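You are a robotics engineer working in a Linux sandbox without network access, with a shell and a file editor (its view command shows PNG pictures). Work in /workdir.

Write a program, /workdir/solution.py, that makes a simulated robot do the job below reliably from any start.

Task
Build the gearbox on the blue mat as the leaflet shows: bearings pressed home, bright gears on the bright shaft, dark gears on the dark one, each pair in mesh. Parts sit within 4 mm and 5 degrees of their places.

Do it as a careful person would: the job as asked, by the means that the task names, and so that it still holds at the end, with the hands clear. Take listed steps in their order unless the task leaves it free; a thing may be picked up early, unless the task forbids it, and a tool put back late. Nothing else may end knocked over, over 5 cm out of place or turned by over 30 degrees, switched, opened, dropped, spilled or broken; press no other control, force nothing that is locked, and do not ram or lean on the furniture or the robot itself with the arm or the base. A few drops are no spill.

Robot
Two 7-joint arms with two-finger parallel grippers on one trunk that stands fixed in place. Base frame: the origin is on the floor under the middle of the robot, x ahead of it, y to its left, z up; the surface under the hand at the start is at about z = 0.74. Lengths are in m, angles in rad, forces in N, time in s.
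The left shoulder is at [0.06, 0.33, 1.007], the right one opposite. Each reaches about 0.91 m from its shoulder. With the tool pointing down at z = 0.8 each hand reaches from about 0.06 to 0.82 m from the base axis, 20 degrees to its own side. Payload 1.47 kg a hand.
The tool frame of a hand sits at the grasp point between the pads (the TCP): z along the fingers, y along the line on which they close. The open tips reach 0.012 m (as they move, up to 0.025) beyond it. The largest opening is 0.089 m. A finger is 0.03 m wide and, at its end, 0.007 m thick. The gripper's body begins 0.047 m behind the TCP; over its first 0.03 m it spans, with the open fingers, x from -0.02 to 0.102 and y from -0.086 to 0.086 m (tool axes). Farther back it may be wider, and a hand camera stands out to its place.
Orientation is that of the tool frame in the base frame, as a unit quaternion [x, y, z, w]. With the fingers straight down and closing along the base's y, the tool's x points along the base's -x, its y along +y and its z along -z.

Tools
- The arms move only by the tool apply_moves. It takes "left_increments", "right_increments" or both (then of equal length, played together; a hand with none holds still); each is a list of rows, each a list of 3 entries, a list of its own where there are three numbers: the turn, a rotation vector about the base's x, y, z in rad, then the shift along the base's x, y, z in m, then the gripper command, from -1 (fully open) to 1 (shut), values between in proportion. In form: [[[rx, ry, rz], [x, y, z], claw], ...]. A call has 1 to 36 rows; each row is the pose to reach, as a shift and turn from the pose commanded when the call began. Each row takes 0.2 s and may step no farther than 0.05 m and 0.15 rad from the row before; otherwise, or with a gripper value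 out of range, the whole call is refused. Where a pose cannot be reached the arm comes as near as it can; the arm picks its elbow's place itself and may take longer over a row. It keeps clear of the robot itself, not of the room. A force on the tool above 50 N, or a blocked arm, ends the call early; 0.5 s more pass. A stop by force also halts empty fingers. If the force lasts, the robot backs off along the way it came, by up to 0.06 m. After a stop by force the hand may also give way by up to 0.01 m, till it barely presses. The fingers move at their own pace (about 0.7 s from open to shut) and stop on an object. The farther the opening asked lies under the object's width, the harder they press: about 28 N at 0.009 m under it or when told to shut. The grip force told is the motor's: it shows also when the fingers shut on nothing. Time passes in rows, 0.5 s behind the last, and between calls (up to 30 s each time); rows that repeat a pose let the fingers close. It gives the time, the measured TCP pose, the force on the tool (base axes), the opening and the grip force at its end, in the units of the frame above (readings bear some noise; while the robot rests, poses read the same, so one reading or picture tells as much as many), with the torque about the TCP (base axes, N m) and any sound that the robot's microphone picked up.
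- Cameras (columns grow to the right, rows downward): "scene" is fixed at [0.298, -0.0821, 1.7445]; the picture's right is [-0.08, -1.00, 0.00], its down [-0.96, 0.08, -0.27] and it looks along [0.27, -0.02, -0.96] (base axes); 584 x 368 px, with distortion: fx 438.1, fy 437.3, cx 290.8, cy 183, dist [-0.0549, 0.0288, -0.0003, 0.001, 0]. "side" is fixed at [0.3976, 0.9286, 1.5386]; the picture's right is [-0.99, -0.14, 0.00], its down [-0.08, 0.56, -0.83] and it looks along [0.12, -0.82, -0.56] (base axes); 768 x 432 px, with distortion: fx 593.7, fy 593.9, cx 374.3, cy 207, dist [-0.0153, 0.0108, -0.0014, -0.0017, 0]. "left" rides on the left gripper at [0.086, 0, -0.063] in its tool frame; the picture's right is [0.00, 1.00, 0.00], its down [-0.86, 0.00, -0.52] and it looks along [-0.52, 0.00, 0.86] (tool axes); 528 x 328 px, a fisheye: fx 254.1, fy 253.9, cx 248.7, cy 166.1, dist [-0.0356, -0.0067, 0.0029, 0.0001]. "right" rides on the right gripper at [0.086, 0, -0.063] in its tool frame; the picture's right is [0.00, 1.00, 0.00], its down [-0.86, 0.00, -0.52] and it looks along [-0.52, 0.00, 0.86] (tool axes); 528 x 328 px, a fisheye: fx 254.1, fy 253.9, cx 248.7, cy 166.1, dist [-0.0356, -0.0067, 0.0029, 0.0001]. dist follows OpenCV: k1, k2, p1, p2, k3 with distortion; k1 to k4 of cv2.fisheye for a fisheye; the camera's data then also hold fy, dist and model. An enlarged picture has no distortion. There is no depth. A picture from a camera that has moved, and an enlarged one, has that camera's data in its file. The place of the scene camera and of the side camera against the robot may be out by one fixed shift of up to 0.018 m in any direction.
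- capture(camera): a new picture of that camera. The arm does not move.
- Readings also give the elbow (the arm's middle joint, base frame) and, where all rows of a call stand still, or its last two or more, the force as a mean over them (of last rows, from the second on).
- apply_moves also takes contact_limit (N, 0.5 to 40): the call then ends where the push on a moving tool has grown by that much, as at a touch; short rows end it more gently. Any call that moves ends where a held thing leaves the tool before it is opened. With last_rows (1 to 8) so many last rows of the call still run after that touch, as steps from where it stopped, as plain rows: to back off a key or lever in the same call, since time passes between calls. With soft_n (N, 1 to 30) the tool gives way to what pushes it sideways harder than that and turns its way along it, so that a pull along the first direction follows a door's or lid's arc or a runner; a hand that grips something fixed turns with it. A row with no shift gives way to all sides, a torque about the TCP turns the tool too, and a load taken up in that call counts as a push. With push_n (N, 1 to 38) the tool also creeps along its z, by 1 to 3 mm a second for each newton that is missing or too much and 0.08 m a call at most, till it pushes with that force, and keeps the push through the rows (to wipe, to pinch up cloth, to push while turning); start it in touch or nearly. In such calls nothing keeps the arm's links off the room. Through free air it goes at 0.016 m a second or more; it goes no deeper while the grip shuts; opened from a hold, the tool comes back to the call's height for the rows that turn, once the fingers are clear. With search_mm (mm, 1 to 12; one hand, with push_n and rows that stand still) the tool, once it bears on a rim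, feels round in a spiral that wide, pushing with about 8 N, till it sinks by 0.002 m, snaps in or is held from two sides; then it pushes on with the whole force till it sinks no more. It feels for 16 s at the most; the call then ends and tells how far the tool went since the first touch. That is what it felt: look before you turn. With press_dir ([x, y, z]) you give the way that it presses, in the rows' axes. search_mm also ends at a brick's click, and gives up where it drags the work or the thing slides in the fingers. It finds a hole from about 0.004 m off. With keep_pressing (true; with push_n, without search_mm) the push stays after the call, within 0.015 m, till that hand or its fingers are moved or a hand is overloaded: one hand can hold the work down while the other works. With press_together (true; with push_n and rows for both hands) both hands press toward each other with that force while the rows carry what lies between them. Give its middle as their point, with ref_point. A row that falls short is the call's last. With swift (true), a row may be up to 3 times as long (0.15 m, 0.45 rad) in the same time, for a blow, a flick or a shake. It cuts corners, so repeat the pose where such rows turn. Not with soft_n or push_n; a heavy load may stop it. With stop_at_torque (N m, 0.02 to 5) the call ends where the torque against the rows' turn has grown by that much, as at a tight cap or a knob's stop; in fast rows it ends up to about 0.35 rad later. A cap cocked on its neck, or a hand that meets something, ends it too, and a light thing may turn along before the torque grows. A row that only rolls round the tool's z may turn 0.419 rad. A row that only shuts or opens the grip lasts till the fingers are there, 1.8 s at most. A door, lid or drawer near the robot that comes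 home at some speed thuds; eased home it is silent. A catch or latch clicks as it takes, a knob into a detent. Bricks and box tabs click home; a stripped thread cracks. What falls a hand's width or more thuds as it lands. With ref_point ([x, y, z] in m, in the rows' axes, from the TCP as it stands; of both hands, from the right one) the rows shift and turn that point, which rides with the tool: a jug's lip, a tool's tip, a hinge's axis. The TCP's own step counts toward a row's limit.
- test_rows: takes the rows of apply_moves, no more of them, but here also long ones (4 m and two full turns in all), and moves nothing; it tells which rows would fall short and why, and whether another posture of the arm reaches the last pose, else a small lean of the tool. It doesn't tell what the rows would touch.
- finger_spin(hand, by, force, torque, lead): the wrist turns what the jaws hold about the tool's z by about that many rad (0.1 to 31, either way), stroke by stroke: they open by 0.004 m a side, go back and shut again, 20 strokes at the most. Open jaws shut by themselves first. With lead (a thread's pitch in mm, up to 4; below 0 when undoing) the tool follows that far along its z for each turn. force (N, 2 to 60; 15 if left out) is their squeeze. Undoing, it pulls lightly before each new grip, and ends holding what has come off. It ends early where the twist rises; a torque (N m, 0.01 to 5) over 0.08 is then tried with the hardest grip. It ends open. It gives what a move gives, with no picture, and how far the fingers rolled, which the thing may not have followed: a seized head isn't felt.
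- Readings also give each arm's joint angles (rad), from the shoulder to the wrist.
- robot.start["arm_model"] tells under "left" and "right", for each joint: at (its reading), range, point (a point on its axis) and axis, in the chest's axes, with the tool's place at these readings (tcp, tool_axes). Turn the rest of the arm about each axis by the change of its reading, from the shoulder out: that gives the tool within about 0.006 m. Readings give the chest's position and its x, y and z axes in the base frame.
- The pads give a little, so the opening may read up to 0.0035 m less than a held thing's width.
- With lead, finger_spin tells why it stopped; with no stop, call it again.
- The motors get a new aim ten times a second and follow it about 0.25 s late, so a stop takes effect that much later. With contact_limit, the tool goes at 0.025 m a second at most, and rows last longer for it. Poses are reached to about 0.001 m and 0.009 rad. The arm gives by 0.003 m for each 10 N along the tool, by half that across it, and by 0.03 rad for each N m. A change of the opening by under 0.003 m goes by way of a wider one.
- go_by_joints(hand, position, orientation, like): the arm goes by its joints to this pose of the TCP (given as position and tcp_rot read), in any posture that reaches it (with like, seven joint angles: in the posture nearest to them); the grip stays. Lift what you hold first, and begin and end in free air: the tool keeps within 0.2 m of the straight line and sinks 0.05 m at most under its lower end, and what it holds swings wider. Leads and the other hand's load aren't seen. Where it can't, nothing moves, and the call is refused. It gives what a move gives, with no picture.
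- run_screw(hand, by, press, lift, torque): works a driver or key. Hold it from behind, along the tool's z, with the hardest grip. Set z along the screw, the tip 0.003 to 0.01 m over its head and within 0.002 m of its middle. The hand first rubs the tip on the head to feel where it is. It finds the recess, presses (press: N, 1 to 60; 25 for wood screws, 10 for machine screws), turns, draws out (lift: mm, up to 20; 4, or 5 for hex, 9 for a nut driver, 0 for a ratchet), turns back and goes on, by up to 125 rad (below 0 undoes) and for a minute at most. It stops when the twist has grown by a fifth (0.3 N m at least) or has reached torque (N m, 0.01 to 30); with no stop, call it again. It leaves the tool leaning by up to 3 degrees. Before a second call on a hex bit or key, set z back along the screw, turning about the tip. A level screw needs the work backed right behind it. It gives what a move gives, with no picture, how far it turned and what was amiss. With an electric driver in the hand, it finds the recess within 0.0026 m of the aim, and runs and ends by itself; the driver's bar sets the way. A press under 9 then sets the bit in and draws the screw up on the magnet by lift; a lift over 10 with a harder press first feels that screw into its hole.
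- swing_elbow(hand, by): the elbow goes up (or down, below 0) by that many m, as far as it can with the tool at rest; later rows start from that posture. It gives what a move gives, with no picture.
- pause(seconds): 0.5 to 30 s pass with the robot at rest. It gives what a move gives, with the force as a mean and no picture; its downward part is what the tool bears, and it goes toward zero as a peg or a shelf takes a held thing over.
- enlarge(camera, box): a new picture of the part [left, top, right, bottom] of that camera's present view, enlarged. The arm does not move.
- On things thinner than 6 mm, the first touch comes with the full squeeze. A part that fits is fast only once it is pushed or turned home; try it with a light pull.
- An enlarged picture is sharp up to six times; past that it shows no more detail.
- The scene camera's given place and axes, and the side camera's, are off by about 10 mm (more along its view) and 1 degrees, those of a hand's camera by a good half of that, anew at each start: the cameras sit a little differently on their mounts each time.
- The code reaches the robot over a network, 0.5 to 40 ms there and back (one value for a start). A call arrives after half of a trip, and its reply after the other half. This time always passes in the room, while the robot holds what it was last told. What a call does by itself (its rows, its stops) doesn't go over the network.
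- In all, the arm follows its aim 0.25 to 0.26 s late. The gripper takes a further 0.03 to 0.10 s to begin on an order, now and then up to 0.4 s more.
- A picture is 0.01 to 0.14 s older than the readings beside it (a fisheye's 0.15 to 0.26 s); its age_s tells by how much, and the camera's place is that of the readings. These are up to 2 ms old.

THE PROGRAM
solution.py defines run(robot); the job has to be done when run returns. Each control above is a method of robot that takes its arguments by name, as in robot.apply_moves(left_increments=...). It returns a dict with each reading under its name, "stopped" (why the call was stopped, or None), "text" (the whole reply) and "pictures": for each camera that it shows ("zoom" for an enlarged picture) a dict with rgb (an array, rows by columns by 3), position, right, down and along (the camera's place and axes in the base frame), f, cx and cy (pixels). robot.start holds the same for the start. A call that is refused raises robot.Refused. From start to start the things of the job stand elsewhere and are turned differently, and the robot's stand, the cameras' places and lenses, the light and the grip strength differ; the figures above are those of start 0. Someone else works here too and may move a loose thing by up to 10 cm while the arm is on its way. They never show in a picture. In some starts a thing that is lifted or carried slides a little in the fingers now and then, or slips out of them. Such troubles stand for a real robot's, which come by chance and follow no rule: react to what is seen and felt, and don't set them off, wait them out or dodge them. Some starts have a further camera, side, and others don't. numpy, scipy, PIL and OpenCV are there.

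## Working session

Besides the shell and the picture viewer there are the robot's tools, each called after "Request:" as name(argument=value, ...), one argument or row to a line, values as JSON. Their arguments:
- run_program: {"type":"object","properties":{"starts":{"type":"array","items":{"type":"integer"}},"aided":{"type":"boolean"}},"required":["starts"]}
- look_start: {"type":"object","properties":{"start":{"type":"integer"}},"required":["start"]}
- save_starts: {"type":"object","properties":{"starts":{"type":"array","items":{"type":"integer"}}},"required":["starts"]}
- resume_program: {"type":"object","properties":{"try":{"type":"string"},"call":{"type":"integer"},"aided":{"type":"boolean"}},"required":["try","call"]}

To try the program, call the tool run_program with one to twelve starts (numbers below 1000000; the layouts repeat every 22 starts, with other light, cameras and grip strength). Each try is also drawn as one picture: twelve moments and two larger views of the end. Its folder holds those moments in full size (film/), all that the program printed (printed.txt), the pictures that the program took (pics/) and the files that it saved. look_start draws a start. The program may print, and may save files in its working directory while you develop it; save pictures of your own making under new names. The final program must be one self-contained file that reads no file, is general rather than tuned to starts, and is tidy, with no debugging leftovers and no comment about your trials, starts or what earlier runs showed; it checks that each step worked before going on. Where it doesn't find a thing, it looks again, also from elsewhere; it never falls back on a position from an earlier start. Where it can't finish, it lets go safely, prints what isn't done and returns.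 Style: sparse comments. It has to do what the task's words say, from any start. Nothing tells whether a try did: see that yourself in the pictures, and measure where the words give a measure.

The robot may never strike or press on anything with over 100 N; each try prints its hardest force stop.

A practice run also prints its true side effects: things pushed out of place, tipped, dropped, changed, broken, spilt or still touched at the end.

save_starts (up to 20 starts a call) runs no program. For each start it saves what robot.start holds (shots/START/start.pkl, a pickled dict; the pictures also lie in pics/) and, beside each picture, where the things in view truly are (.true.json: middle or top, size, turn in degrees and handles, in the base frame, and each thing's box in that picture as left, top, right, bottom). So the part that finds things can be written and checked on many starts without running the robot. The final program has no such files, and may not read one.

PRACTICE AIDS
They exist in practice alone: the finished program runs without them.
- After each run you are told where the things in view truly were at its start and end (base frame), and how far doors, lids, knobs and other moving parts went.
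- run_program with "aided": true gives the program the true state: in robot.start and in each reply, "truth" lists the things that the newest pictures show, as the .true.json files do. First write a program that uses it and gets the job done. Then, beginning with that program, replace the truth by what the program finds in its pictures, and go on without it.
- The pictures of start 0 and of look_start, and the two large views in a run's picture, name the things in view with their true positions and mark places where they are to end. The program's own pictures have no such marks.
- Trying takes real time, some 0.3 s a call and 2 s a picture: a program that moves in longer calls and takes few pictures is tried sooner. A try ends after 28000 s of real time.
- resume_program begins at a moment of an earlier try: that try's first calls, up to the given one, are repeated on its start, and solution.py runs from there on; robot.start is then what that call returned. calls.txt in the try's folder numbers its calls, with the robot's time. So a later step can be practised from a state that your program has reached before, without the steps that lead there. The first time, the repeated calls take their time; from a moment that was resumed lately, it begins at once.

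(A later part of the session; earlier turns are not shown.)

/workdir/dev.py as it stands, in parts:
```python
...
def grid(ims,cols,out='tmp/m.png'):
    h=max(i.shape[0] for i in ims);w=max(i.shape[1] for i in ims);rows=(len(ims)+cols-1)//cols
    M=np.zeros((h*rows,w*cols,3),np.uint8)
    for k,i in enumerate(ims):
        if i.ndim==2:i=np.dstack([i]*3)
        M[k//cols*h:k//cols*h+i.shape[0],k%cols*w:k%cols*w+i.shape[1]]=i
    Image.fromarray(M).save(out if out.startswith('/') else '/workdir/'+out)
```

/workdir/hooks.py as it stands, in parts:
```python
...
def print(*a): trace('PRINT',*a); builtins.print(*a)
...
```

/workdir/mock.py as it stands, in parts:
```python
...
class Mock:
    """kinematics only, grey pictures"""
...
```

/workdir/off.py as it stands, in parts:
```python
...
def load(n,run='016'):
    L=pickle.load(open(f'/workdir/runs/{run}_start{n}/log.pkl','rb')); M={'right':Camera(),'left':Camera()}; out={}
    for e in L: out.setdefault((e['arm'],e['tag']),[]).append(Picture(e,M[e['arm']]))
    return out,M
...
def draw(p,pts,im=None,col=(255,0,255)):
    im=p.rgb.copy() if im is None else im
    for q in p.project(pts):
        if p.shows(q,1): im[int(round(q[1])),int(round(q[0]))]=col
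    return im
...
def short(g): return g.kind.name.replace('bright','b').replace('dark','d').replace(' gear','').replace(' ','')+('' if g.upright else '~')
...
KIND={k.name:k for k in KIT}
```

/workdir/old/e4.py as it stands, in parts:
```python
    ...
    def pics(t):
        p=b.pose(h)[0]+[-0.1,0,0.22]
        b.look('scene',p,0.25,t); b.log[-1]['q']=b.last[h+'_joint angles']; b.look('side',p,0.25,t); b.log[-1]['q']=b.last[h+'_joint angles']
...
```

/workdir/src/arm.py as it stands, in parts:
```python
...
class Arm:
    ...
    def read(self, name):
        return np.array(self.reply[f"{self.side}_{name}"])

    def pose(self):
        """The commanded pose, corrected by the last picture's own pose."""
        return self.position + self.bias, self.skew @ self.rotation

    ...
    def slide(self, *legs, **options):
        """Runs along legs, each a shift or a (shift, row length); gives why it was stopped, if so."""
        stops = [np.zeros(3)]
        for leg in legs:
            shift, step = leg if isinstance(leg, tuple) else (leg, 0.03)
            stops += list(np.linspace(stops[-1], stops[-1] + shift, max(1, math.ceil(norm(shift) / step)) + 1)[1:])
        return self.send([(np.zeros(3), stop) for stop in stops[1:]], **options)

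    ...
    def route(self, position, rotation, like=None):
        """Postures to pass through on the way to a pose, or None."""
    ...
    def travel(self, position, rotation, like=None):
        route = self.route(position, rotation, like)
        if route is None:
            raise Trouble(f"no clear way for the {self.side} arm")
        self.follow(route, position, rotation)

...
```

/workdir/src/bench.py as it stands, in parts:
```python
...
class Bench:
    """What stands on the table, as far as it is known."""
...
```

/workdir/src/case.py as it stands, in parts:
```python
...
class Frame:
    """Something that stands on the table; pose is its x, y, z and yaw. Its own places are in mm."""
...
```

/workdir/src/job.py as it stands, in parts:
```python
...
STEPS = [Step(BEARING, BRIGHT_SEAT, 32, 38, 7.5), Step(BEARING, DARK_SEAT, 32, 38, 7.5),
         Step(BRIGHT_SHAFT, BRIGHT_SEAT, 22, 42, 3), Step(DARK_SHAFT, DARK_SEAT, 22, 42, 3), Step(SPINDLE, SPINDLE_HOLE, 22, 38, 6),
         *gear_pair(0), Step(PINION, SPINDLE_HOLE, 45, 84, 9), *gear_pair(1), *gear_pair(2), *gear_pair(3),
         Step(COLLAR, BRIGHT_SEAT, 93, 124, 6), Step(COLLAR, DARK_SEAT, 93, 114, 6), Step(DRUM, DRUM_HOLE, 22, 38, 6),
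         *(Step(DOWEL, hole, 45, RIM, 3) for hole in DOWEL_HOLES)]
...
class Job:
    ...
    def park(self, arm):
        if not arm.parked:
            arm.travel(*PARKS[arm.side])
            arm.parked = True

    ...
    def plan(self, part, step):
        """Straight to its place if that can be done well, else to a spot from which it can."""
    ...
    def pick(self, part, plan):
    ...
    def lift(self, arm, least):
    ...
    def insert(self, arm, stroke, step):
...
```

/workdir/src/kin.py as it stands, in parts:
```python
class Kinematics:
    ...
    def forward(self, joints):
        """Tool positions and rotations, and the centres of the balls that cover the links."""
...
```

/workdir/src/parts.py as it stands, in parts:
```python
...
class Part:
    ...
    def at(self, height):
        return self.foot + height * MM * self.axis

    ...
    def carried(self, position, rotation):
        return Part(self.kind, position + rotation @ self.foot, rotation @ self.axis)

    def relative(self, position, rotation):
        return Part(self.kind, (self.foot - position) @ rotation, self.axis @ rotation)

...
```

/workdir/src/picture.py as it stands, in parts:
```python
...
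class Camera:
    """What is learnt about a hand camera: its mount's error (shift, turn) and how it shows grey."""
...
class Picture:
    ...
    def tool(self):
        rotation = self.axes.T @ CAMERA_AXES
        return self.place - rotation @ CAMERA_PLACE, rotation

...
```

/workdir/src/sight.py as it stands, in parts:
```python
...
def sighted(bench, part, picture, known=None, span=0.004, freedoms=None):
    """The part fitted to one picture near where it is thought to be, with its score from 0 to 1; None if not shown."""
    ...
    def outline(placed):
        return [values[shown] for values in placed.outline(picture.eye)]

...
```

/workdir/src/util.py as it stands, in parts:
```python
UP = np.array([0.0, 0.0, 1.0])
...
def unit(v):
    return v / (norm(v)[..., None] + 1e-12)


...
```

```bash
cd /workdir && grep -v " loose " runs/017_start0/log.txt | cut -c1-230 | head -150; ls runs/017_start0
```

```text
32s #15 p6 calibrated right [ 603.45 -129.49  740.14   -2.78] [11 11 11 11] [ 2.81 -0.17  1.08 -4.7  -0.36  1.11]
41s #17 p7 bench 0.51 1.24 [105.56  -4.56   0.     0.99] [173.    -3.34   0.    -1.82] [ 700.97 -385.66  740.14  -30.32]
41s #17 p7 search 0 0.66 ['bearing', 'bright shaft', 'dark shaft', 'spindle', 'dark red gear', 'kick pinion', 'bright yellow gear', 'dark yellow gear', 'bright green gear', 'bright blue gear', 'shift drum', 'dowel'] 5
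49s #19 p8 search 1 0.53 ['bright shaft', 'dark shaft', 'spindle', 'dark red gear', 'kick pinion', 'bright yellow gear', 'dark yellow gear', 'bright green gear', 'bright blue gear', 'shift drum', 'dowel'] 5
53s #21 p9 search 2 0.37 ['bright shaft', 'dark shaft', 'spindle', 'kick pinion', 'dark yellow gear', 'shift drum', 'dowel'] 5
76s #30 p12 calibrated left [ 604.47 -130.21  739.91   -3.53] [10 11 11] [ -0.81  -2.96 -10.29   2.    -7.05  -3.69]
78s #32 p13 search 3 0.24 ['bright shaft', 'dark shaft', 'spindle', 'kick pinion', 'shift drum', 'dowel'] 5
78s #32 p13 search 4 0.22 ['bright shaft', 'dark shaft', 'spindle', 'kick pinion', 'shift drum', 'dowel'] 5
84s #35 p14 search 5 0.16 ['bright shaft', 'dark shaft', 'spindle', 'shift drum', 'dowel'] 7
117s #37 p15 search 6 0.16 ['shift drum'] 0
117s #37 p15 search 7 0.14 ['shift drum'] 0
117s #37 p15 search 8 0.14 ['shift drum'] 0
117s #37 p15 search 9 0.13 ['shift drum'] 0
122s #39 p16 search 10 0.11 ['shift drum'] 0
127s #41 p17 search 11 0.09 ['shift drum'] 0
127s #41 p17 search 12 0.08 ['shift drum'] 0
133s #43 p18 search 13 0.07 ['shift drum'] 1
138s #45 p19 STEP bearing 0
142s #47 p20 plan bearing@[ 699.2 -131.5  740.1] s0.82x5 right c0.8 [c0.1 yaw3.40 p-0.00 o38 d0.0] [c0.7 yaw1.96 p-0.00 o32 d3.0] to [ 603. -129.  772.] 1
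150s #50 p21 hover bearing@[ 698.5 -131.7  740.1] s0.75x1 [-0.63 -0.2   0.  ]
154s #52 p21 gripped 28.20 28.00 [-4.    0.11 29.61] [-0.4 -0.3  0.2]
159s #56 p22 load bearing@[ 603.1 -129.4  790.4] s0.82x1 [ 0.4   0.12 -0.98] [1.72 0.   0.03]
159s #56 p22 case offset [-0.49  0.46 -0.07] [-0.61  0.27  0.07] 96 0.85
162s #57 p22 lowered None 0.00 [-0.55  0.53  1.6 ]
164s #60 p23 seated bearing@[ 603.5 -129.5  773.8] s0.72x1 1.62
170s #63 p23   > apply_moves stopped in row 10 (right hand): the force on the tool changed by as much as was asked; the commanded pose now lies on the row's line, as far along as the tool got ['heard: snap']
170s #63 p23 pressed 0.03 ['heard: snap']
171s #64 p23 STEP bearing 0
172s #66 p24 plan bearing@[ 523.3 -426.4  740.1] s0.82x2 right c0.7 [c0.3 yaw0.65 p-0.00 o38 d0.0] [c0.4 yaw0.92 p-0.00 o32 d3.0] to [ 603. -169.  772.] 1
179s #69 p25 hover bearing@[ 526.5 -430.4  740.1] s0.00x1 [ 3.2 -4.   0. ]
179s #69 p25 PRINT bearing: it has been moved
179s #69 p25 STEP bearing 1
179s #69 p25 search 0 0.94 ['bearing'] 0
182s #71 p26 search 1 0.73 ['bearing'] 0
187s #73 p27 search 2 0.48 ['bearing'] 0
191s #75 p28 search 3 0.34 ['bearing'] 0
191s #75 p28 search 4 0.32 ['bearing'] 0
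201s #79 p30 plan bearing@[ 477.5 -376.9  740.1] s0.76x2 right c0.4 [c0.0 yaw0.65 p-0.00 o38 d0.0] [c0.4 yaw0.92 p-0.00 o32 d3.0] to [ 603. -169.  772.] 1
204s #81 p31 hover bearing@[ 476.6 -375.7  740.1] s0.80x1 [-0.87  1.19  0.  ]
208s #83 p31 gripped 28.00 28.00 [-0.01  0.05 29.61] [ 0.5 -0.6  0.4]
213s #87 p32 load bearing@[ 602.1 -169.6  792.6] s0.73x1 [ 1.33  0.2  -2.31] [-0.79 -0.    0.01]
213s #87 p32 case offset [0.29 0.33 0.31] [-0.44 -0.03 -0.31] 131 0.88
216s #88 p32 lowered None 0.00 [-0.19  0.9   0.2 ]
218s #91 p33 seated bearing@[ 603.3 -169.2  773.9] s0.70x1 1.73
224s #94 p33   > apply_moves stopped in row 10 (right hand): the force on the tool changed by as much as was asked; the commanded pose now lies on the row's line, as far along as the tool got ['heard: snap']
224s #94 p33 pressed 0.51 ['heard: snap', 'heard: snap']
226s #95 p33 STEP bright shaft 0
228s #97 p34 plan bshaft@[ 723.  -314.   745.1] s0.65x4 right c0.0 [c0.0 yaw1.83 p-0.00 o23 d0.0] [c0.0 yaw1.83 p-0.00 o18 d0.0] to [ 603. -129.  762.] 1
232s #100 p35 hover bshaft@[ 723.5 -313.1  745.1] s0.73x1 [0.51 0.91 0.  ]
235s #102 p35 gripped 12.60 13.00 [ -0.26  -0.37 103.09] [-0.7  0.2  0.1]
240s #106 p36 load None None None
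240s #106 p36 case offset [ 0.11 -0.25  0.31] [ 0.27 -0.04 -0.31] 120 0.98
244s #107 p36 lowered None 0.00 [ 0.15 -0.17  0.  ]
246s #110 p37 seated bshaft@[ 603.5 -129.5  761.4] s0.47x1 -0.75
246s #110 p37 STEP dark shaft 0
249s #112 p38 plan dshaft@[ 721.5 -360.1  745.1] s0.59x5 right c0.0 [c0.0 yaw1.83 p-0.00 o23 d0.0] [c0.0 yaw1.83 p-0.00 o18 d0.0] to [ 603. -169.  762.] 1
254s #115 p39 hover dshaft@[ 721.5 -359.4  745.1] s0.60x1 [0.08 0.69 0.  ]
258s #117 p39 gripped 12.80 13.00 [ 0.11 -0.21 93.09] [-0.6 -0.3 -0.6]
262s #121 p40 load None None None
262s #121 p40 case offset [ 0.    0.28 -0.02] [-0.27 -0.07  0.02] 137 0.98
266s #122 p40 lowered None 0.00 [-0.62  0.77 -2.6 ]
268s #125 p41 seated dshaft@[ 603.3 -169.2  762.3] s0.41x1 0.19
268s #125 p41 STEP spindle 0
271s #127 p42 plan spindle@[ 823.7 -384.1  740.1] s0.65x6 right c0.7 [c0.6 yaw0.13 p0.25 o23 d0.0] [c0.1 yaw0.65 p0.25 o18 d0.0] to [ 631. -208.  762.] 1
279s #130 p43 hover spindle@[ 823.9 -384.2  740.1] s0.61x1 [ 0.16 -0.12  0.  ]
283s #132 p43 gripped 12.80 13.00 [ 9.4   0.1  61.91] [-0.1  1.1  0.4]
288s #136 p44 load spindle@[ 630.3 -207.8  789.9] s0.48x1 [-0.52  0.21  0.19] [ 0.41  0.   -0.1 ]
288s #136 p44 case offset [0.29 0.31 0.14] [-0.44  0.07 -0.03] 72 0.97
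291s #137 p44 lowered None 0.00 [ 0.02  0.73 -1.76]
293s #140 p45 seated spindle@[ 630.6 -208.5  763.2] s0.56x1 1.06
293s #140 p45 STEP bright red gear 0
301s #142 p46 plan bred@[ 510.8 -155.   740.1] s0.39x4 right c1.0 [c0.0 yaw6.15 p-0.00 o37 d0.0] [c1.0 yaw5.50 p-0.00 o31 d7.5] to [ 603. -129.  785.] 1
316s #145 p47 hover bred@[ 511.3 -155.   740.1] s0.77x1 [0.49 0.01 0.  ]
320s #147 p47 gripped 26.40 26.60 [ 0.01  0.08 27.62] [-0.6 -0.2 -0.4]
324s #151 p48 load bred@[ 600.4 -126.1  879.4] s0.34x1 [ 3.91  0.19 -3.2 ] [-3.67 -0.    0.12]
324s #151 p48 case offset [0.13 0.2  0.03] [ 0.05  0.23 -0.03] 190 0.75
329s #152 p48 lowered None 0.00 [ 0.07  0.07 -0.4 ]
332s #155 p49 seated bred@[ 603.5 -129.5  785.5] s0.48x1 0.39
332s #155 p49 STEP dark red gear 0
334s #157 p50 plan dred@[575.6 212.2 740.1] s0.93x4 right c1.3 [c0.7 yaw1.05 p0.12 o69 d0.0] [c0.6 yaw2.49 p0.12 o64 d3.0] to [ 603. -169.  785.] 1
343s #160 p51 hover dred@[575.9 212.9 740.1] s0.80x1 [0.29 0.69 0.  ]
346s #162 p51 gripped 58.60 59.00 [-3.63 -0.1  25.32] [ 0.5 -0.2  0.6]
352s #167 p52 load dred@[ 602.  -167.8  866.5] s0.59x1 [-0.87  0.02  0.05] [ 0.28  0.   -0.03]
352s #167 p52 case offset [ 0.06  0.27 -0.3 ] [-0.08 -0.25  0.31] 148 0.81
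357s #168 p52 lowered None 0.00 [0.31 0.46 0.67]
360s #171 p53 seated dred@[ 603.3 -169.2  784.3] s0.72x1 -0.85
360s #171 p53 STEP kick pinion 0
365s #173 p54 plan kickpinion@[356.  -60.6 740.1] s0.93x4 right c1.0 [c0.0 yaw0.26 p-0.00 o53 d0.0] [c1.0 yaw5.63 p-0.00 o47 d7.5] to [ 631. -208.  785.] 1
376s #176 p55 hover kickpinion@[356.1 -60.4 740.1] s0.70x1 [0.12 0.23 0.  ]
380s #178 p55 gripped 42.70 42.80 [-0.02  0.09 26.32] [-0.5  0.3  0.3]
386s #182 p56 load kickpinion@[ 631.7 -208.1  836.1] s0.79x1 [-1.27  0.09  0.04] [0.22 0.   0.  ]
386s #182 p56 case offset [0.54 0.25 0.08] [-0.27  0.53 -0.08] 80 0.91
389s #183 p56 lowered None 0.00 [ 0.01 -0.64  0.3 ]
392s #186 p57 seated kickpinion@[ 630.6 -208.5  785.4] s0.46x1 0.28
392s #186 p57 STEP bright yellow gear 0
394s #188 p58 plan byellow@[443.1  63.2 740.1] s0.69x5 right c0.0 [c0.0 yaw5.76 p-0.00 o44 d0.0] [c0.0 yaw5.50 p-0.00 o38 d0.0] to [ 603. -129.  797.] 1
399s #191 p59 hover byellow@[443.8  63.3 740.1] s0.83x1 [0.71 0.11 0.  ]
403s #193 p59 gripped 33.80 33.80 [-0.1   0.14 27.22] [-0.4 -0.6 -0.1]
407s #197 p60 load byellow@[ 603.5 -129.8  874.4] s0.64x1 [-1.27 -0.13  1.58] [-1.09 -0.    0.01]
407s #197 p60 case offset [-0.03  0.34 -0.23] [0.26 0.22 0.23] 196 0.78
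412s #198 p60 lowered stopped in row 10 (right hand): the force on the tool changed by as much as was asked; the commanded pose now lies on the row's line, as far along as the tool got 1.34 [-0.92 -0.64  0.  ]
414s #201 p61 seated byellow@[ 603.5 -129.5  796.9] s0.63x1 -0.23
414s #201 p61 STEP dark yellow gear 0
421s #204 p62 plan dyellow@[765.  155.7 740.1] s0.92x4 left c3.4 [c0.4 yaw0.92 p0.12 o62 d0.0] [c0.0 yaw0.92 p0.12 o56 d0.0] to [459. -69. 740.] 1
426s #207 p63 hover dyellow@[765.4 155.7 740.1] s0.75x1 [0.4  0.04 0.  ]
430s #209 p63 gripped 51.60 51.80 [ 4.26  0.   25.  ] [ 0.3 -0.6 -0.3]
434s #213 p64 load dyellow@[459.9 -68.8 784.5] s0.69x1 [-1.29  0.09  0.81] [-0.05 -0.    0.01]
438s #214 p64 lowered None 0.00 [-0.96  0.99 -2.7 ]
440s #216 p64 STEP dark yellow gear 1
444s #219 p65 plan dyellow@[457.8 -68.8 740.1] s0.65x3 right c0.1 [c0.0 yaw3.80 p-0.00 o62 d0.0] [c0.0 yaw4.32 p-0.00 o56 d0.0] to [ 603. -169.  797.] 1
448s #222 p66 hover dyellow@[457.4 -69.3 740.1] s0.80x1 [-0.36 -0.49  0.  ]
452s #224 p66 gripped 52.00 51.80 [ 0.02 -0.01 25.01] [-0.1  0.1 -0.3]
456s #228 p67 load dyellow@[ 603.3 -170.   866.1] s0.00x1 [-1.12  0.11 -0.06] [0.55 0.   0.  ]
456s #228 p67 case offset [ 0.51 -0.28  0.23] [-0.06  0.58 -0.23] 140 0.89
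459s #229 p67 lowered stopped in row 8 (right hand): the force on the tool changed by as much as was asked; the commanded pose now lies on the row's line, as far along as the tool got 58.15 [ 0.03 -0.45  0.1 ]
461s #230 p67   > apply_moves stopped in row 2 (right hand): it sank and bears again, or is held from two sides; the commanded pose is now the measured one []
461s #230 p67 searched time: 461.3 | left_position: [0.3002, 0.4499, 1.0503] | left_tcp_rot: [-0.479, 0.878, 0.0, -0.002] | left_ft_force: [-0.4, 0.0, -0.7] | left_mean force: [0.1, -0.07, 0.15] | left_torque: [-0.03, 0.02, 0.04] 
464s #231 p67   > apply_moves stopped in row 8 (right hand): the force on the tool changed by as much as was asked; the commanded pose now lies on the row's line, as far along as the tool got ['heard: pop']
464s #231 p67 lowered stopped in row 8 (right hand): the force on the tool changed by as much as was asked; the commanded pose now lies on the row's line, as far along as the tool got 52.75 [-1.07 -0.75  1.39]
466s #232 p67 lowered stopped in row 8 (right hand): the force on the tool changed by as much as was asked; the commanded pose now lies on the row's line, as far along as the tool got 52.65 [-0.04 -0.09 -0.3 ]
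468s #233 p67 lowered stopped in row 8 (right hand): the force on the tool changed by as much as was asked; the commanded pose now lies on the row's line, as far along as the tool got 52.25 [-0.69 -0.9  -0.71]
471s #234 p67 lowered stopped in row 8 (right hand): the force on the tool changed by as much as was asked; the commanded pose now lies on the row's line, as far along as the tool got 51.95 [ 0.95 -0.83  0.4 ]
471s #234 p67 PRINT dark yellow gear: it would not go in
475s #237 p68 load dyellow@[458.  -69.1 784.5] s0.10x1 [-0.84  0.11  1.3 ] [ 0.88 -0.    0.01]
479s #238 p68 lowered stopped in row 7 (right hand): the force on the tool changed by as much as was asked; the commanded pose now lies on the row's line, as far along as the tool got 3.02 [0.07 0.27 0.3 ]
481s #240 p68 STEP dark yellow gear 2
482s #242 p69 plan dyellow@[461.9 -67.7 740.1] s0.65x3 right c0.1 [c0.0 yaw3.80 p-0.00 o62 d0.0] [c0.0 yaw4.32 p-0.00 o56 d0.0] to [ 603. -169.  797.] 1
486s #245 p70 hover dyellow@[462.  -68.2 740.1] s0.81x1 [ 0.08 -0.46  0.  ]
490s #247 p70 gripped 51.70 51.80 [ 0.08 -0.   25.01] [-0.3 -0.1  0.6]
494s #251 p71 load dyellow@[ 603.5 -167.8  865.7] s0.50x1 [0.36 0.11 0.07] [ 0.2  0.  -0. ]
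494s #251 p71 case offset [0.22 0.17 0.36] [ 0.24  0.14 -0.36] 136 0.89
499s #252 p71   > apply_moves None ['heard: snap']
499s #252 p71 lowered None 0.00 [-0.98 -0.79 -0.6 ]
501s #255 p72 seated dyellow@[ 603.3 -169.2  796.6] s0.42x1 -0.57
501s #255 p72 STEP bright green gear 0
504s #257 p73 plan bgreen@[552.1 110.6 740.1] s0.83x6 right c0.0 [c0.0 yaw4.19 p-0.00 o49 d0.0] [c0.0 yaw4.19 p-0.00 o44 d0.0] to [ 603. -129.  809.] 1
507s #260 p74 hover bgreen@[551.7 109.9 740.1] s0.62x1 [-0.4  -0.66  0.  ]
511s #262 p74 gripped 38.70 39.20 [-0.02  0.04 26.68] [-0.4  0.   0.2]
516s #266 p75 load bgreen@[ 604.4 -127.5  877.7] s0.76x1 [ 1.97  0.12 -1.75] [-0.48 -0.    0.  ]
516s #266 p75 case offset [0.25 0.09 0.34] [ 0.21  0.18 -0.34] 167 0.80
521s #267 p75 lowered None 0.00 [-0.46  0.61 -1.6 ]
523s #270 p76 seated bgreen@[ 603.5 -129.5  809.8] s0.62x1 0.64
523s #270 p76 STEP dark green gear 0
525s #272 p77 plan dgreen@[721.7  40.1 740.1] s0.85x5 right c1.1 [c0.9 yaw0.26 p0.25 o56 d0.0] [c0.2 yaw1.31 p0.25 o51 d0.0] to [ 603. -169.  809.] 1
531s #275 p78 hover dgreen@[721.3  40.  740.1] s0.82x1 [-0.36 -0.17  0.  ]
535s #277 p78 gripped 46.40 46.40 [ 4.94 -0.05 27.26] [-0.3  0.2 -0.2]
537s #278 p78 PRINT Stopped: it found no way there; nothing moved. Not fitted: dark green gear, bright blue gear, dark blue gear, collar, collar, shift drum, dowel, dowel.
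537s #278 p78 END real 507.02 cpu 125.36
calls.txt
film
film.png
log.txt
pics
pics.pkl
printed.txt
solution.py
```

```bash
cd /workdir && cat >> off.py <<'EOF'
def runpics(name):
    out=[]; f=open(f'/workdir/runs/{name}/pics.pkl','rb')
    while True:
        try: out.append(pickle.load(f))
        except Exception: return out
_B=None
def state(e):
    """bench, picture, held for a pics.pkl entry"""
    global _B
    _B=_B or Bench(); B=_B
    B.case,B.mat,B.leaflet,B.rack=[None if f is None else Frame(f) for f in e['frames']]
    mk=lambda t: Part(KIND[t[0]],t[1],t[2],t[3])
    B.loose=[mk(t) for t in e['loose']]; B.fitted=[mk(t) for t in e['fitted']]; B.surveyed=True
    c=Camera(); c.mount,c.grey=e['mount'],e['grey']
    p=Picture(dict(e,rgb=cv2.imdecode(e['jpg'],1)),c,e['opening'])
    return B,p,(mk(e['held']) if e['held'] else None)
EOF
cat > tmp/v.py <<'EOF'
import sys; sys.path.insert(0,'/workdir')
from off import *
E=runpics(sys.argv[1]); ims=[]
for i in map(int,sys.argv[2:]):
    B,p,h=state(E[i-1]); im=p.rgb.copy()
    if h: im=draw(p,h.carried(*p.tool()).outline(p.eye)[0],im)
    for g in B.loose: im=draw(p,g.outline(p.eye)[0],im,(0,255,255))
    im=cv2.resize(im,None,fx=560/im.shape[1],fy=560/im.shape[1],interpolation=cv2.INTER_AREA); cv2.putText(im,f'p{i}',(4,16),0,0.6,(255,255,0)); ims.append(im)
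grid(ims)
EOF
grep -n "def grid" -A14 dev.py; timeout 100 python tmp/v.py 017_start0 66 67 68 36 48 32; tail -5 runs/017_start0/calls.txt | cut -c1-600; tail -3 runs/017_start29/calls.txt | cut -c1-600
```

```text
21:def grid(ims,cols,out='tmp/m.png'):
22-    h=max(i.shape[0] for i in ims);w=max(i.shape[1] for i in ims);rows=(len(ims)+cols-1)//cols
23-    M=np.zeros((h*rows,w*cols,3),np.uint8)
24-    for k,i in enumerate(ims):
25-        if i.ndim==2:i=np.dstack([i]*3)
26-        M[k//cols*h:k//cols*h+i.shape[0],k%cols*w:k%cols*w+i.shape[1]]=i
27-    Image.fromarray(M).save(out if out.startswith('/') else '/workdir/'+out)
274 531.3 s go_by_joints
275 531.6 s enlarge
276 534.0 s apply_moves
277 534.9 s apply_moves
278 537.0 s apply_moves
294 507.9 s apply_moves
295 508.8 s apply_moves
296 510.5 s apply_movesTraceback (most recent call last):
  File "/workdir/tmp/v.py", line 9, in <module>
    grid(ims)
    ~~~~^^^^^
TypeError: grid() missing 1 required positional argument: 'cols'
```

View /workdir/tmp/m.png

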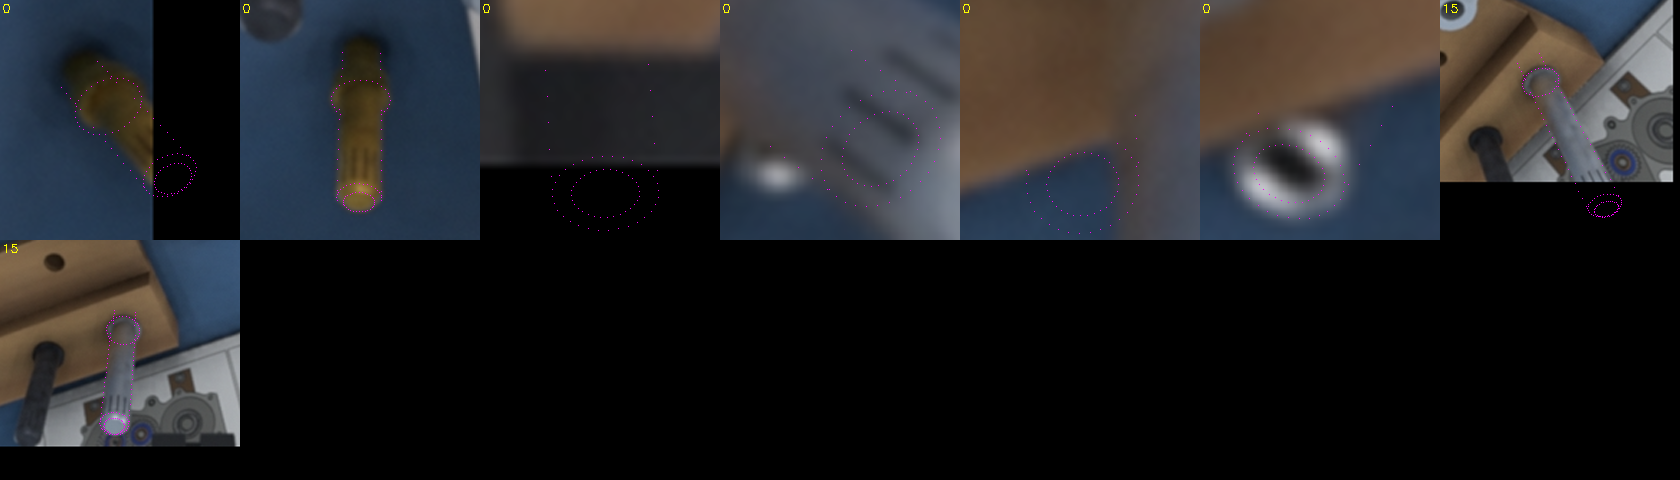

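```bash
cd /workdir && sed -i 's/^grid(ims)/grid(ims,3)/' tmp/v.py && timeout 100 python tmp/v.py 017_start0 66 67 68 36 48 32
```

```text
(no output)
```

View /workdir/tmp/m.png

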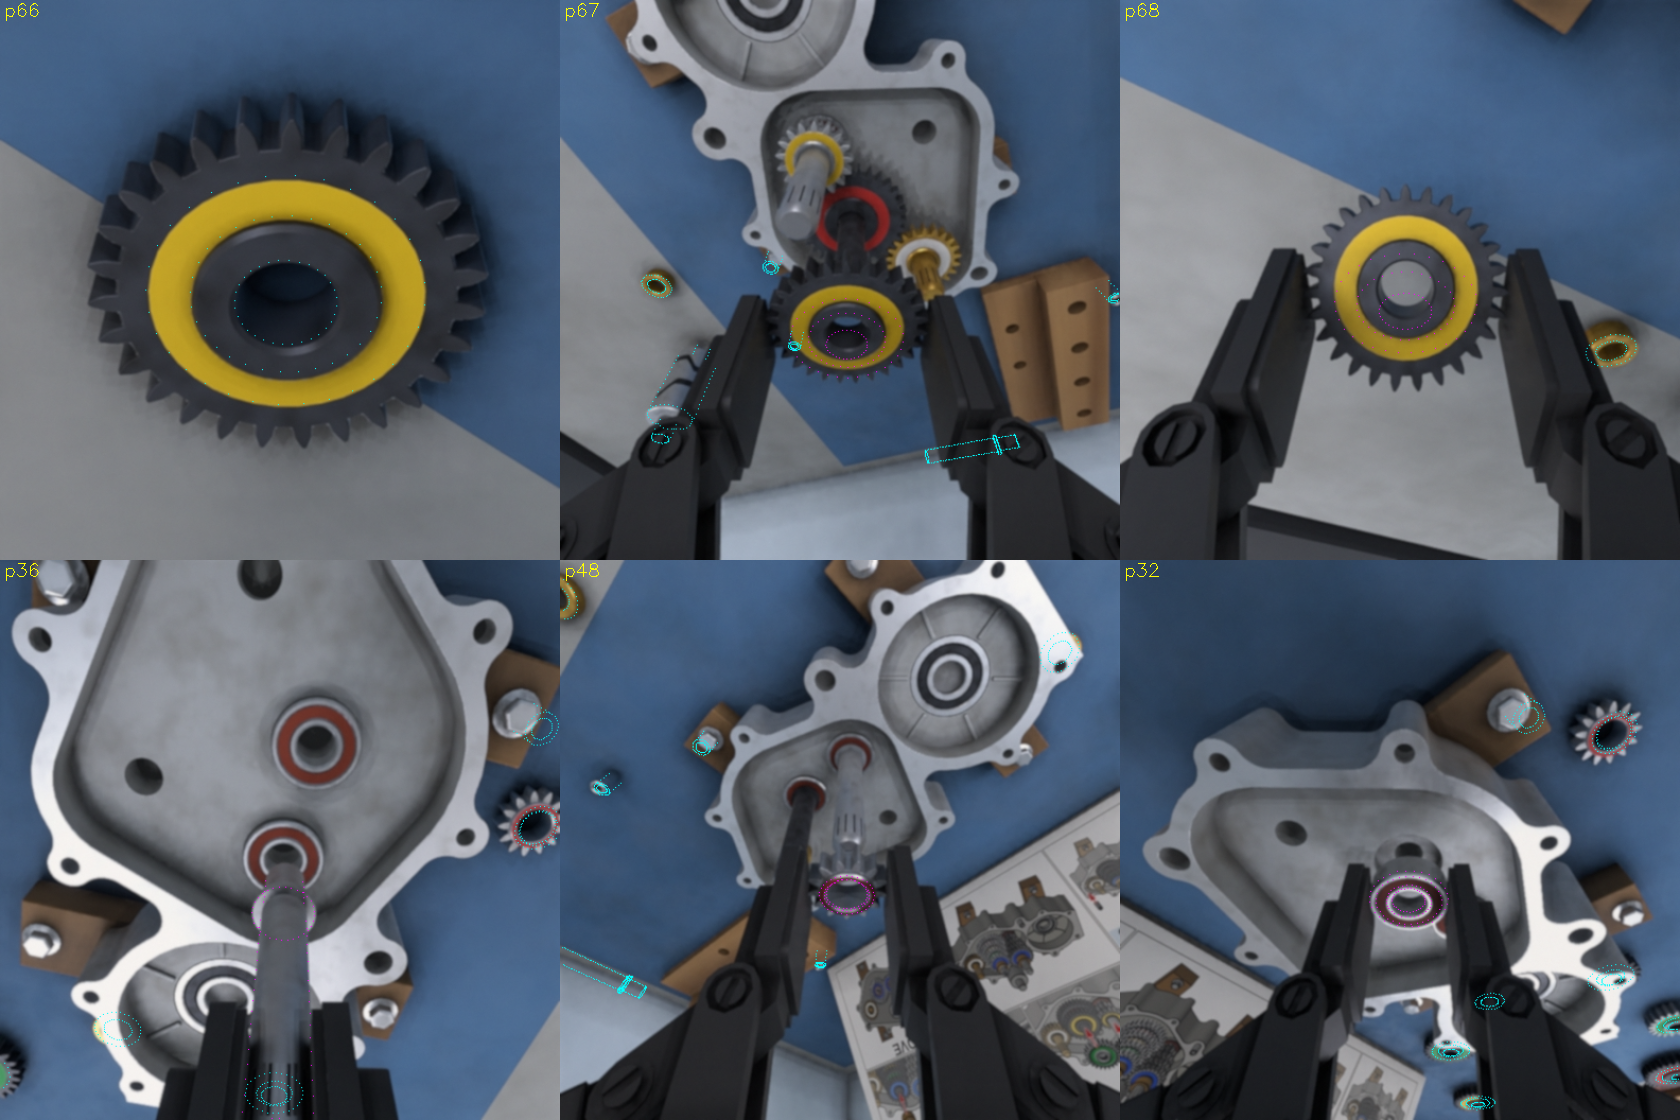

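```bash
cd /workdir && cat > tmp/ld.py <<'EOF'
import sys; sys.path.insert(0,'/workdir')
from off import *
for run in sys.argv[1:]:
  E=runpics(run)
  for i,e in enumerate(E,1):
    if not e['held']: continue
    B,p,h=state(e); pos,rot=p.tool(); load=h.carried(pos,rot); x,y,z=rot.T
    fr=np.array([[*(0.004*x),0,0,0],[*(0.004*z),0,0,0],[*(0.001*y),0,0,0],[0,0,0,*(0.15*y)]])
    f=sighted(B,load,p,span=0.008,freedoms=fr)
    if f is None: print(run,i,short(load),None); continue
    d=(f.relative(pos,rot).centre-h.centre)*1e3; ray=unit((load.at(load.kind.height)-p.eye)@rot)
    print(run,i,short(load),round(f.score,2),d,'along',round(d@ray,2),'across',round(d@np.cross([0,1,0],ray),2),'tilt',round(np.cross(load.axis,f.axis)@y*57.3,1))
EOF
timeout 200 python tmp/ld.py 017_start0 017_start29; grep -E "PRINT|>|STEP|plan|lowered stop|twist|search" runs/017_start29/log.txt | cut -c1-170
```

```text
017_start0 22 bearing 0.82 [ 0.63  0.11 -1.05] along -1.18 across -0.35 tilt -1.7
017_start0 32 bearing 0.74 [ 1.02  0.19 -2.41] along -2.41 across -1.04 tilt -0.7
017_start0 36 bshaft None
017_start0 40 dshaft None
017_start0 44 spindle 0.48 [-0.26  0.21  0.08] along 0.25 across -0.08 tilt -0.6
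017_start0 48 bred 0.36 [ 3.67  0.26 -3.16] along -4.85 across 0.13 tilt -2.3
017_start0 52 dred 0.59 [-0.87  0.02  0.07] along 0.71 across -0.5 tilt -0.3
017_start0 56 kickpinion 0.79 [-1.23  0.08  0.01] along 0.92 across -0.81 tilt -0.2
017_start0 60 byellow 0.64 [-1.52 -0.14  1.7 ] along 2.27 across 0.25 tilt 1.0
017_start0 64 dyellow 0.69 [-1.33  0.09  0.85] along 1.56 across -0.27 tilt 0.0
017_start0 67 dyellow 0.48 [3.62 0.1  1.13] along -1.98 across 3.24 tilt -1.8
017_start0 68 dyellow 0.35 [3.65 0.12 5.81] along 1.08 across 6.78 tilt -6.9
017_start0 71 dyellow 0.5 [0.37 0.12 0.08] along -0.23 across 0.3 tilt -0.2
017_start0 75 bgreen 0.76 [ 1.92  0.13 -1.76] along -2.61 across -0.03 tilt 0.5
017_start29 22 bearing 0.68 [-0.58 -0.01 -1.55] along -0.7 across -1.5 tilt -2.0
017_start29 26 bearing 0.72 [ 0.94 -0.02 -1.91] along -2.01 across -0.71 tilt -1.0
017_start29 30 bshaft None
017_start29 34 dshaft None
017_start29 38 spindle 0.6 [ 1.96  0.03 -0.5 ] along -1.87 across 0.77 tilt -0.6
017_start29 42 bred 0.48 [ 2.28 -0.21 -0.52] along -2.06 across 1.12 tilt 1.5
017_start29 45 bred 0.46 [ 5.25  0.33 -3.21] along -6.04 across 1.21 tilt 3.2
017_start29 49 dred 0.47 [-0.06 -0.11 -0.89] along -0.54 across -0.71 tilt -0.3
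017_start29 53 kickpinion 0.69 [-1.69 -0.24  3.78] along 3.71 across 1.83 tilt -0.1
017_start29 56 kickpinion 0.64 [-1.32 -0.29  2.49] along 2.66 across 0.95 tilt -0.2
017_start29 60 byellow 0.56 [-0.25 -0.06  0.72] along 0.68 across 0.36 tilt -0.1
017_start29 64 dyellow 0.62 [ 0.21 -0.07 -1.66] along -1.26 across -1.09 tilt -0.2
017_start29 68 bgreen 0.46 [ 1.37 -0.19 -1.81] along -2.24 across -0.38 tilt 0.6
017_start29 71 bgreen 0.73 [ 4.17 -0.07 -2.78] along -4.95 across 0.77 tilt 0.2
017_start29 75 dgreen 0.42 [ 0.03 -0.1   0.14] along 0.07 across 0.12 tilt -0.1
35s #16 p7 search 0 0.68 ['bright shaft', 'dark shaft', 'spindle', 'bright red gear', 'dark red gear', 'kick pinion', 'bright yellow gear', 'dark yellow gear', 'bright gr
43s #18 p8 search 1 0.51 ['bright shaft', 'dark shaft', 'spindle', 'bright red gear', 'dark red gear', 'bright green gear', 'shift drum', 'dowel'] 4
68s #28 p12 search 2 0.38 ['bright shaft', 'dark shaft', 'spindle', 'bright red gear', 'dark red gear', 'shift drum', 'dowel'] 5
74s #31 p13 search 3 0.24 ['bright shaft', 'dark shaft', 'spindle', 'bright red gear', 'dark red gear', 'shift drum', 'dowel'] 8
78s #34 p14 search 4 0.23 ['bright shaft', 'dark shaft', 'bright red gear', 'dark red gear', 'shift drum', 'dowel'] 7
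82s #36 p15 search 5 0.22 ['bright red gear', 'dark red gear', 'shift drum', 'dowel'] 5
85s #38 p16 search 6 0.22 ['bright red gear', 'dark red gear', 'shift drum'] 3
90s #40 p17 search 7 0.21 ['bright red gear', 'dark red gear'] 2
99s #44 p18 search 8 0.20 ['dark red gear'] 1
106s #47 p19 STEP bearing 0
115s #49 p20 plan bearing@[731.5 -77.1 740.4] s0.87x5 right c1.0 [c0.2 yaw3.80 p-0.00 o38 d0.0] [c0.8 yaw5.10 p-0.00 o32 d3.0] to [603. -81. 772.] 1
144s #66 p23   > apply_moves None ['heard: snap']
145s #67 p23 STEP bearing 0
151s #69 p24 plan bearing@[ 581.9 -264.3  740.4] s0.84x5 right c0.4 [c0.0 yaw0.65 p-0.00 o38 d0.0] [c0.4 yaw0.92 p-0.00 o32 d3.0] to [ 604. -120.  772.] 1
174s #85 p27   > apply_moves None ['heard: snap']
175s #86 p27 STEP bright shaft 0
176s #88 p28 plan bshaft@[ 720.9 -239.6  745.4] s0.72x3 right c0.0 [c0.0 yaw1.83 p-0.00 o23 d0.0] [c0.0 yaw1.83 p-0.00 o18 d0.0] to [603. -81. 762.] 1
194s #101 p31 STEP dark shaft 0
196s #103 p32 plan dshaft@[ 722.8 -285.6  745.4] s0.59x4 right c0.1 [c0.1 yaw1.83 p-0.00 o23 d0.0] [c0.0 yaw1.83 p-0.00 o18 d0.0] to [ 604. -120.  762.] 1
215s #116 p35 STEP spindle 0
217s #118 p36 plan spindle@[ 475.4 -324.7  740.4] s0.68x3 right c0.3 [c0.3 yaw1.83 p-0.00 o23 d0.0] [c0.0 yaw1.83 p-0.00 o18 d0.0] to [ 631. -159.  762.] 1
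234s #128 p38 lowered stopped in row 7 (right hand): the force on the tool changed by as much as was asked; the commanded pose now lies on the row's line, as far along as
237s #129 p38   > apply_moves stopped in row 2 (right hand): it sank and bears again, or is held from two sides; the commanded pose is now the measured one []
237s #129 p38 searched time: 237.0 | left_position: [0.3002, 0.4502, 1.0502] | left_tcp_rot: [-0.478, 0.878, -0.002, 0.0] | left_ft_force: [-0.1, -0.1, 0.6] | left_mean f
242s #133 p39 STEP bright red gear 0
249s #136 p40 plan bred@[748.3 196.7 740.4] s0.60x3 left c3.0 [c0.0 yaw3.01 p-0.00 o37 d0.0] [c0.0 yaw3.01 p-0.00 o31 d0.0] to [488.  49. 740.] 1
267s #148 p42 STEP bright red gear 1
273s #151 p43 plan bred@[489.   46.3 740.4] s0.54x3 right c0.9 [c0.0 yaw3.80 p-0.00 o37 d0.0] [c0.9 yaw3.93 p-0.00 o31 d7.5] to [603. -81. 785.] 1
297s #164 p46 STEP dark red gear 0
300s #166 p47 plan dred@[402.4  83.7 740.4] s0.56x4 right c0.6 [c0.0 yaw4.19 p-0.00 o69 d0.0] [c0.6 yaw4.32 p-0.00 o64 d4.5] to [ 604. -120.  785.] 1
322s #179 p50 STEP kick pinion 0
325s #181 p51 plan kickpinion@[627.5 250.2 740.4] s0.87x2 left c3.6 [c0.6 yaw2.23 p-0.00 o53 d0.0] [c0.0 yaw2.23 p-0.00 o47 d0.0] to [488.  59. 740.] 1
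346s #192 p53 lowered stopped in row 6 (left hand): the force on the tool changed by as much as was asked; the commanded pose now lies on the row's line, as far along as 
348s #194 p53 STEP kick pinion 1
353s #197 p54 plan kickpinion@[487.8  57.1 740.4] s0.65x3 right c1.0 [c0.0 yaw3.80 p-0.00 o53 d0.0] [c1.0 yaw2.62 p-0.00 o47 d7.5] to [ 631. -159.  785.] 1
379s #210 p57 STEP bright yellow gear 0
381s #212 p58 plan byellow@[427.4 194.4 740.4] s0.64x4 right c0.0 [c0.0 yaw2.62 p-0.00 o44 d0.0] [c0.0 yaw2.36 p-0.00 o38 d0.0] to [603. -81. 797.] 1
401s #225 p61 STEP dark yellow gear 0
403s #227 p62 plan dyellow@[571.1 149.7 740.4] s0.96x2 right c0.1 [c0.0 yaw2.62 p-0.00 o62 d0.0] [c0.1 yaw1.96 p-0.00 o56 d0.0] to [ 604. -120.  797.] 1
423s #240 p65 STEP bright green gear 0
430s #243 p66 plan bgreen@[726.2 279.1 740.4] s0.78x5 left c4.6 [c1.5 yaw1.57 p0.40 o49 d0.0] [c0.1 yaw1.83 p0.40 o44 d0.0] to [488.  59. 740.] 1
450s #255 p68 STEP bright green gear 1
455s #258 p69 plan bgreen@[487.5  57.3 740.4] s0.61x3 right c0.0 [c0.0 yaw3.80 p-0.00 o49 d0.0] [c0.0 yaw3.93 p-0.00 o44 d0.0] to [603. -81. 809.] 1
470s #268 p71   > apply_moves None ['heard: pop']
471s #269 p71   > apply_moves None ['heard: snap']
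473s #271 p72 STEP dark green gear 0
475s #273 p73 plan dgreen@[465.  -29.3 740.4] s0.90x8 right c0.1 [c0.0 yaw3.80 p-0.00 o56 d0.0] [c0.1 yaw4.45 p-0.00 o51 d0.0] to [ 604. -120.  809.] 1
491s #283 p75 lowered stopped in row 9 (right hand): the force on the tool changed by as much as was asked; the commanded pose now lies on the row's line, as far along as
493s #284 p75 twisted [-0.7 -1.4 -1.5]
498s #288 p76 STEP bright blue gear 0
500s #290 p77 plan bblue@[666.9 139.4 740.4] s0.92x7 right c1.0 [c0.9 yaw0.39 p0.25 o55 d0.0] [c0.1 yaw0.92 p0.25 o49 d0.0] to [603. -81. 821.] 1
510s #296 p78 PRINT Stopped: it found no way there; nothing moved. Not fitted: bright blue gear, dark blue gear, collar, collar, shift drum, dowel, dowel.
```

```bash
cd /workdir && cat mock.py | head -60; cat tmp/pl.py; cat build.py
```

```text
import pickle, numpy as np
from scipy.spatial.transform import Rotation as Rot
class Mock:
    """kinematics only, grey pictures"""
    class Refused(Exception): pass
    def __init__(s,n,ns):
        s.ns=ns; s.start=pickle.load(open(f'/workdir/shots/{n}/start.pkl','rb')); s.r={k:v for k,v in s.start.items() if k not in('pictures','arm_model')}; s.calls=0
        s.K={h:ns['Kinematics'](s.start['arm_model'][h],np.array(s.start['chest position']),np.eye(3)) for h in('left','right')}
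    def go_by_joints(s,hand,position,orientation,like):
        q0=np.array(s.r[hand+'_joint angles']); s.calls+=1
        s.r.update({hand+'_position':position,hand+'_tcp_rot':orientation,hand+'_joint angles':like,'time':round(s.r['time']+1.5+abs(q0-like).max()*0.5,1),'stopped':None}); return dict(s.r)
    def apply_moves(s,**k):
        s.calls+=1
        for h in('left','right'):
            rows=k.get(h+'_increments')
            if not rows: continue
            assert len(rows)<=36; P=np.array([[0,0,0]]+[r[1] for r in rows]); assert np.linalg.norm(np.diff(P,axis=0),axis=1).max()<=0.05
            p=np.array(s.r[h+'_position'])+rows[-1][1]; R=Rot.from_quat(s.r[h+'_tcp_rot']).as_matrix()
            q,_=s.K[h].postures(p,R,np.arange(-1.2,1.0,0.02))
            if len(q): s.r[h+'_joint angles']=list(q[abs(q-s.r[h+'_joint angles']).sum(1).argmin()])
            else: print('MOCK: unreachable slide',p)
            s.r.update({h+'_position':list(p),h+'_grip_width':(1-rows[-1][2])/2*0.0888,'time':round(s.r['time']+0.5+0.2*len(rows),1),'stopped':None})
        return dict(s.r)
    def cam(s,h):
        R=Rot.from_quat(s.r[h+'_tcp_rot']).as_matrix(); a=s.ns['CAMERA_AXES']@R.T
        return dict(s.start['pictures'][h],position=np.array(s.r[h+'_position'])+R@s.ns['CAMERA_PLACE'],right=a[0],down=a[1],along=a[2])
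    def capture(s,camera): return {'pictures':{camera:s.cam(camera)}}
    def enlarge(s,camera,box):
        assert 0<=box[0]<box[2]<=528 and 0<=box[1]<box[3]<=328,box
        return {'pictures':{'zoom':s.cam(camera)}}
if __name__=='__main__':
    import sys,os,time
    ns={'__name__':'sol'}; src=open('/workdir/solution.py').read(); os.chdir('/workdir/tmp'); exec(compile(src,'solution.py','exec'),ns); time.sleep=lambda t:0
    for n in sys.argv[1:]: ns['run'](Mock(int(n),ns))
exec(open('/workdir/off.py').read())
def trace(*a): pass
from mock import Mock
B=None
def sf(a): return f"[c{a.cost:.1f} y{math.atan2(-a.rotation[1,0],-a.rotation[0,0])%6.283:.1f} p{math.asin(-a.rotation[2,0]):.2f} d{a.drop*1e3:.1f}]"
for n in [int(a) for a in sys.argv[1:]]:
    J=Job(Mock(n%22,ns)); P,B=bench_for(n,J.bench); B.surveyed=True
    B.loose=[Part(KIND[a],f,x,((s,UP),)*2) for a,f,x,s in pickle.load(open(f'/workdir/tmp/loose{n}.pkl','rb')) if s>0.42]
    for st in STEPS:
        ps=[p for p in B.loose if p.kind==st.kind]
        if ps:
            t=time.time(); pl=J.plan(ps[0],st); B.loose.remove(ps[0])
            print(short(ps[0]),(ps[0].foot[:2]*1e3).round(),pl and (pl.arm.side[0],'relay' if norm(pl.target.foot-J.home(st).foot)>1e-6 else '',sf(pl.pick),sf(pl.place)),round(time.time()-t,1))
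        B.fitted.append(J.home(st))
import sys,re
parts=[open(f'/workdir/src/{f}.py').read().strip('\n') for f in ('head','util','kin','picture','case','parts','bench','sight','arm','plan','job')]
s=parts[0]+'\n'+parts[1]+'\n\n\n'+'\n\n\n'.join(parts[2:])+'\n'
if 'final' in sys.argv: s=''.join(l for l in s.splitlines(True) if not l.lstrip().startswith('trace('))
else: s+='\n\n'+open('/workdir/hooks.py').read()+(open(sys.argv[1]).read() if sys.argv[1:] else '')
compile(s,'solution.py','exec'); open('/workdir/solution.py','w').write(s); print(len(s.splitlines()),'lines')
```

```bash
cd /workdir && cat > tmp/rf.py <<'EOF'
exec(open('/workdir/off.py').read())
def trace(*a): pass
from mock import Mock
for n,si in((0,11),(29,12)):
    E=runpics(f'017_start{n}'); B,p,h=state(E[-1]); m=Mock(n%22,ns); J=Job(m); J.bench=J.right.bench=J.left.bench=B
    st=[s for s in STEPS if s.kind.name==('dark green gear' if n==0 else 'bright blue gear')][0]
    part=[g for g in B.loose if g.kind==st.kind][0]; J.park(J.left)
    pl=J.plan(part,st); a=J.right
    print(pl.pick.joints,pl.place.joints, pl.pick.position, pl.place.position+pl.place.rise*UP)
    a.travel(pl.pick.position+pl.pick.rise*UP,pl.pick.rotation,pl.pick.joints); a.slide(-pl.pick.rise*UP); B.loose.remove(part); a.held=part.relative(*a.pose()); a.opening=pl.width-0.01
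    J.lift(a,pl.pick.rise); print('lifted',a.position,a.read('joint angles'))
    r=a.route(pl.place.position+pl.place.rise*UP,pl.place.rotation,pl.place.joints); print(r, [a.kinematics.forward(q[None])[0] for q in r]); print(a.kinematics.range.T)
EOF
timeout 200 python tmp/rf.py
```

```text
[ 0.58  1.12 -0.11  0.96  0.04  0.82 -2.88] [-0.25  0.46  0.52  1.95  0.01  0.67  2.03] [0.72 0.04 0.77] [ 0.6  -0.17  0.91]
lifted [0.72 0.04 0.91] [ 0.57  0.98 -0.09  0.81  0.01  1.11 -2.88]
[array([-0.31,  0.34,  0.58,  1.88,  0.05,  0.85,  2.03])] [array([[ 0.6 , -0.17,  0.91]])]
[[-3.05 -2.02 -3.05 -0.05 -3.05 -1.66 -3.05]
 [ 3.05  2.06  3.05  3.16  3.05  3.11  3.05]]
[ 0.73  1.18 -0.12  0.85  0.05  0.88 -2.86] [ 0.1   0.44  0.32  1.91 -0.01  0.59  2.62] [0.67 0.14 0.77] [ 0.6  -0.08  0.91]
lifted [0.67 0.14 0.87] [ 0.72  1.07 -0.1   0.77  0.02  1.07 -2.86]
[array([0.07, 0.35, 0.35, 1.86, 0.01, 0.74, 2.62])] [array([[ 0.6 , -0.08,  0.91]])]
[[-3.05 -2.02 -3.05 -0.05 -3.05 -1.66 -3.05]
 [ 3.05  2.06  3.05  3.16  3.05  3.11  3.05]]
```

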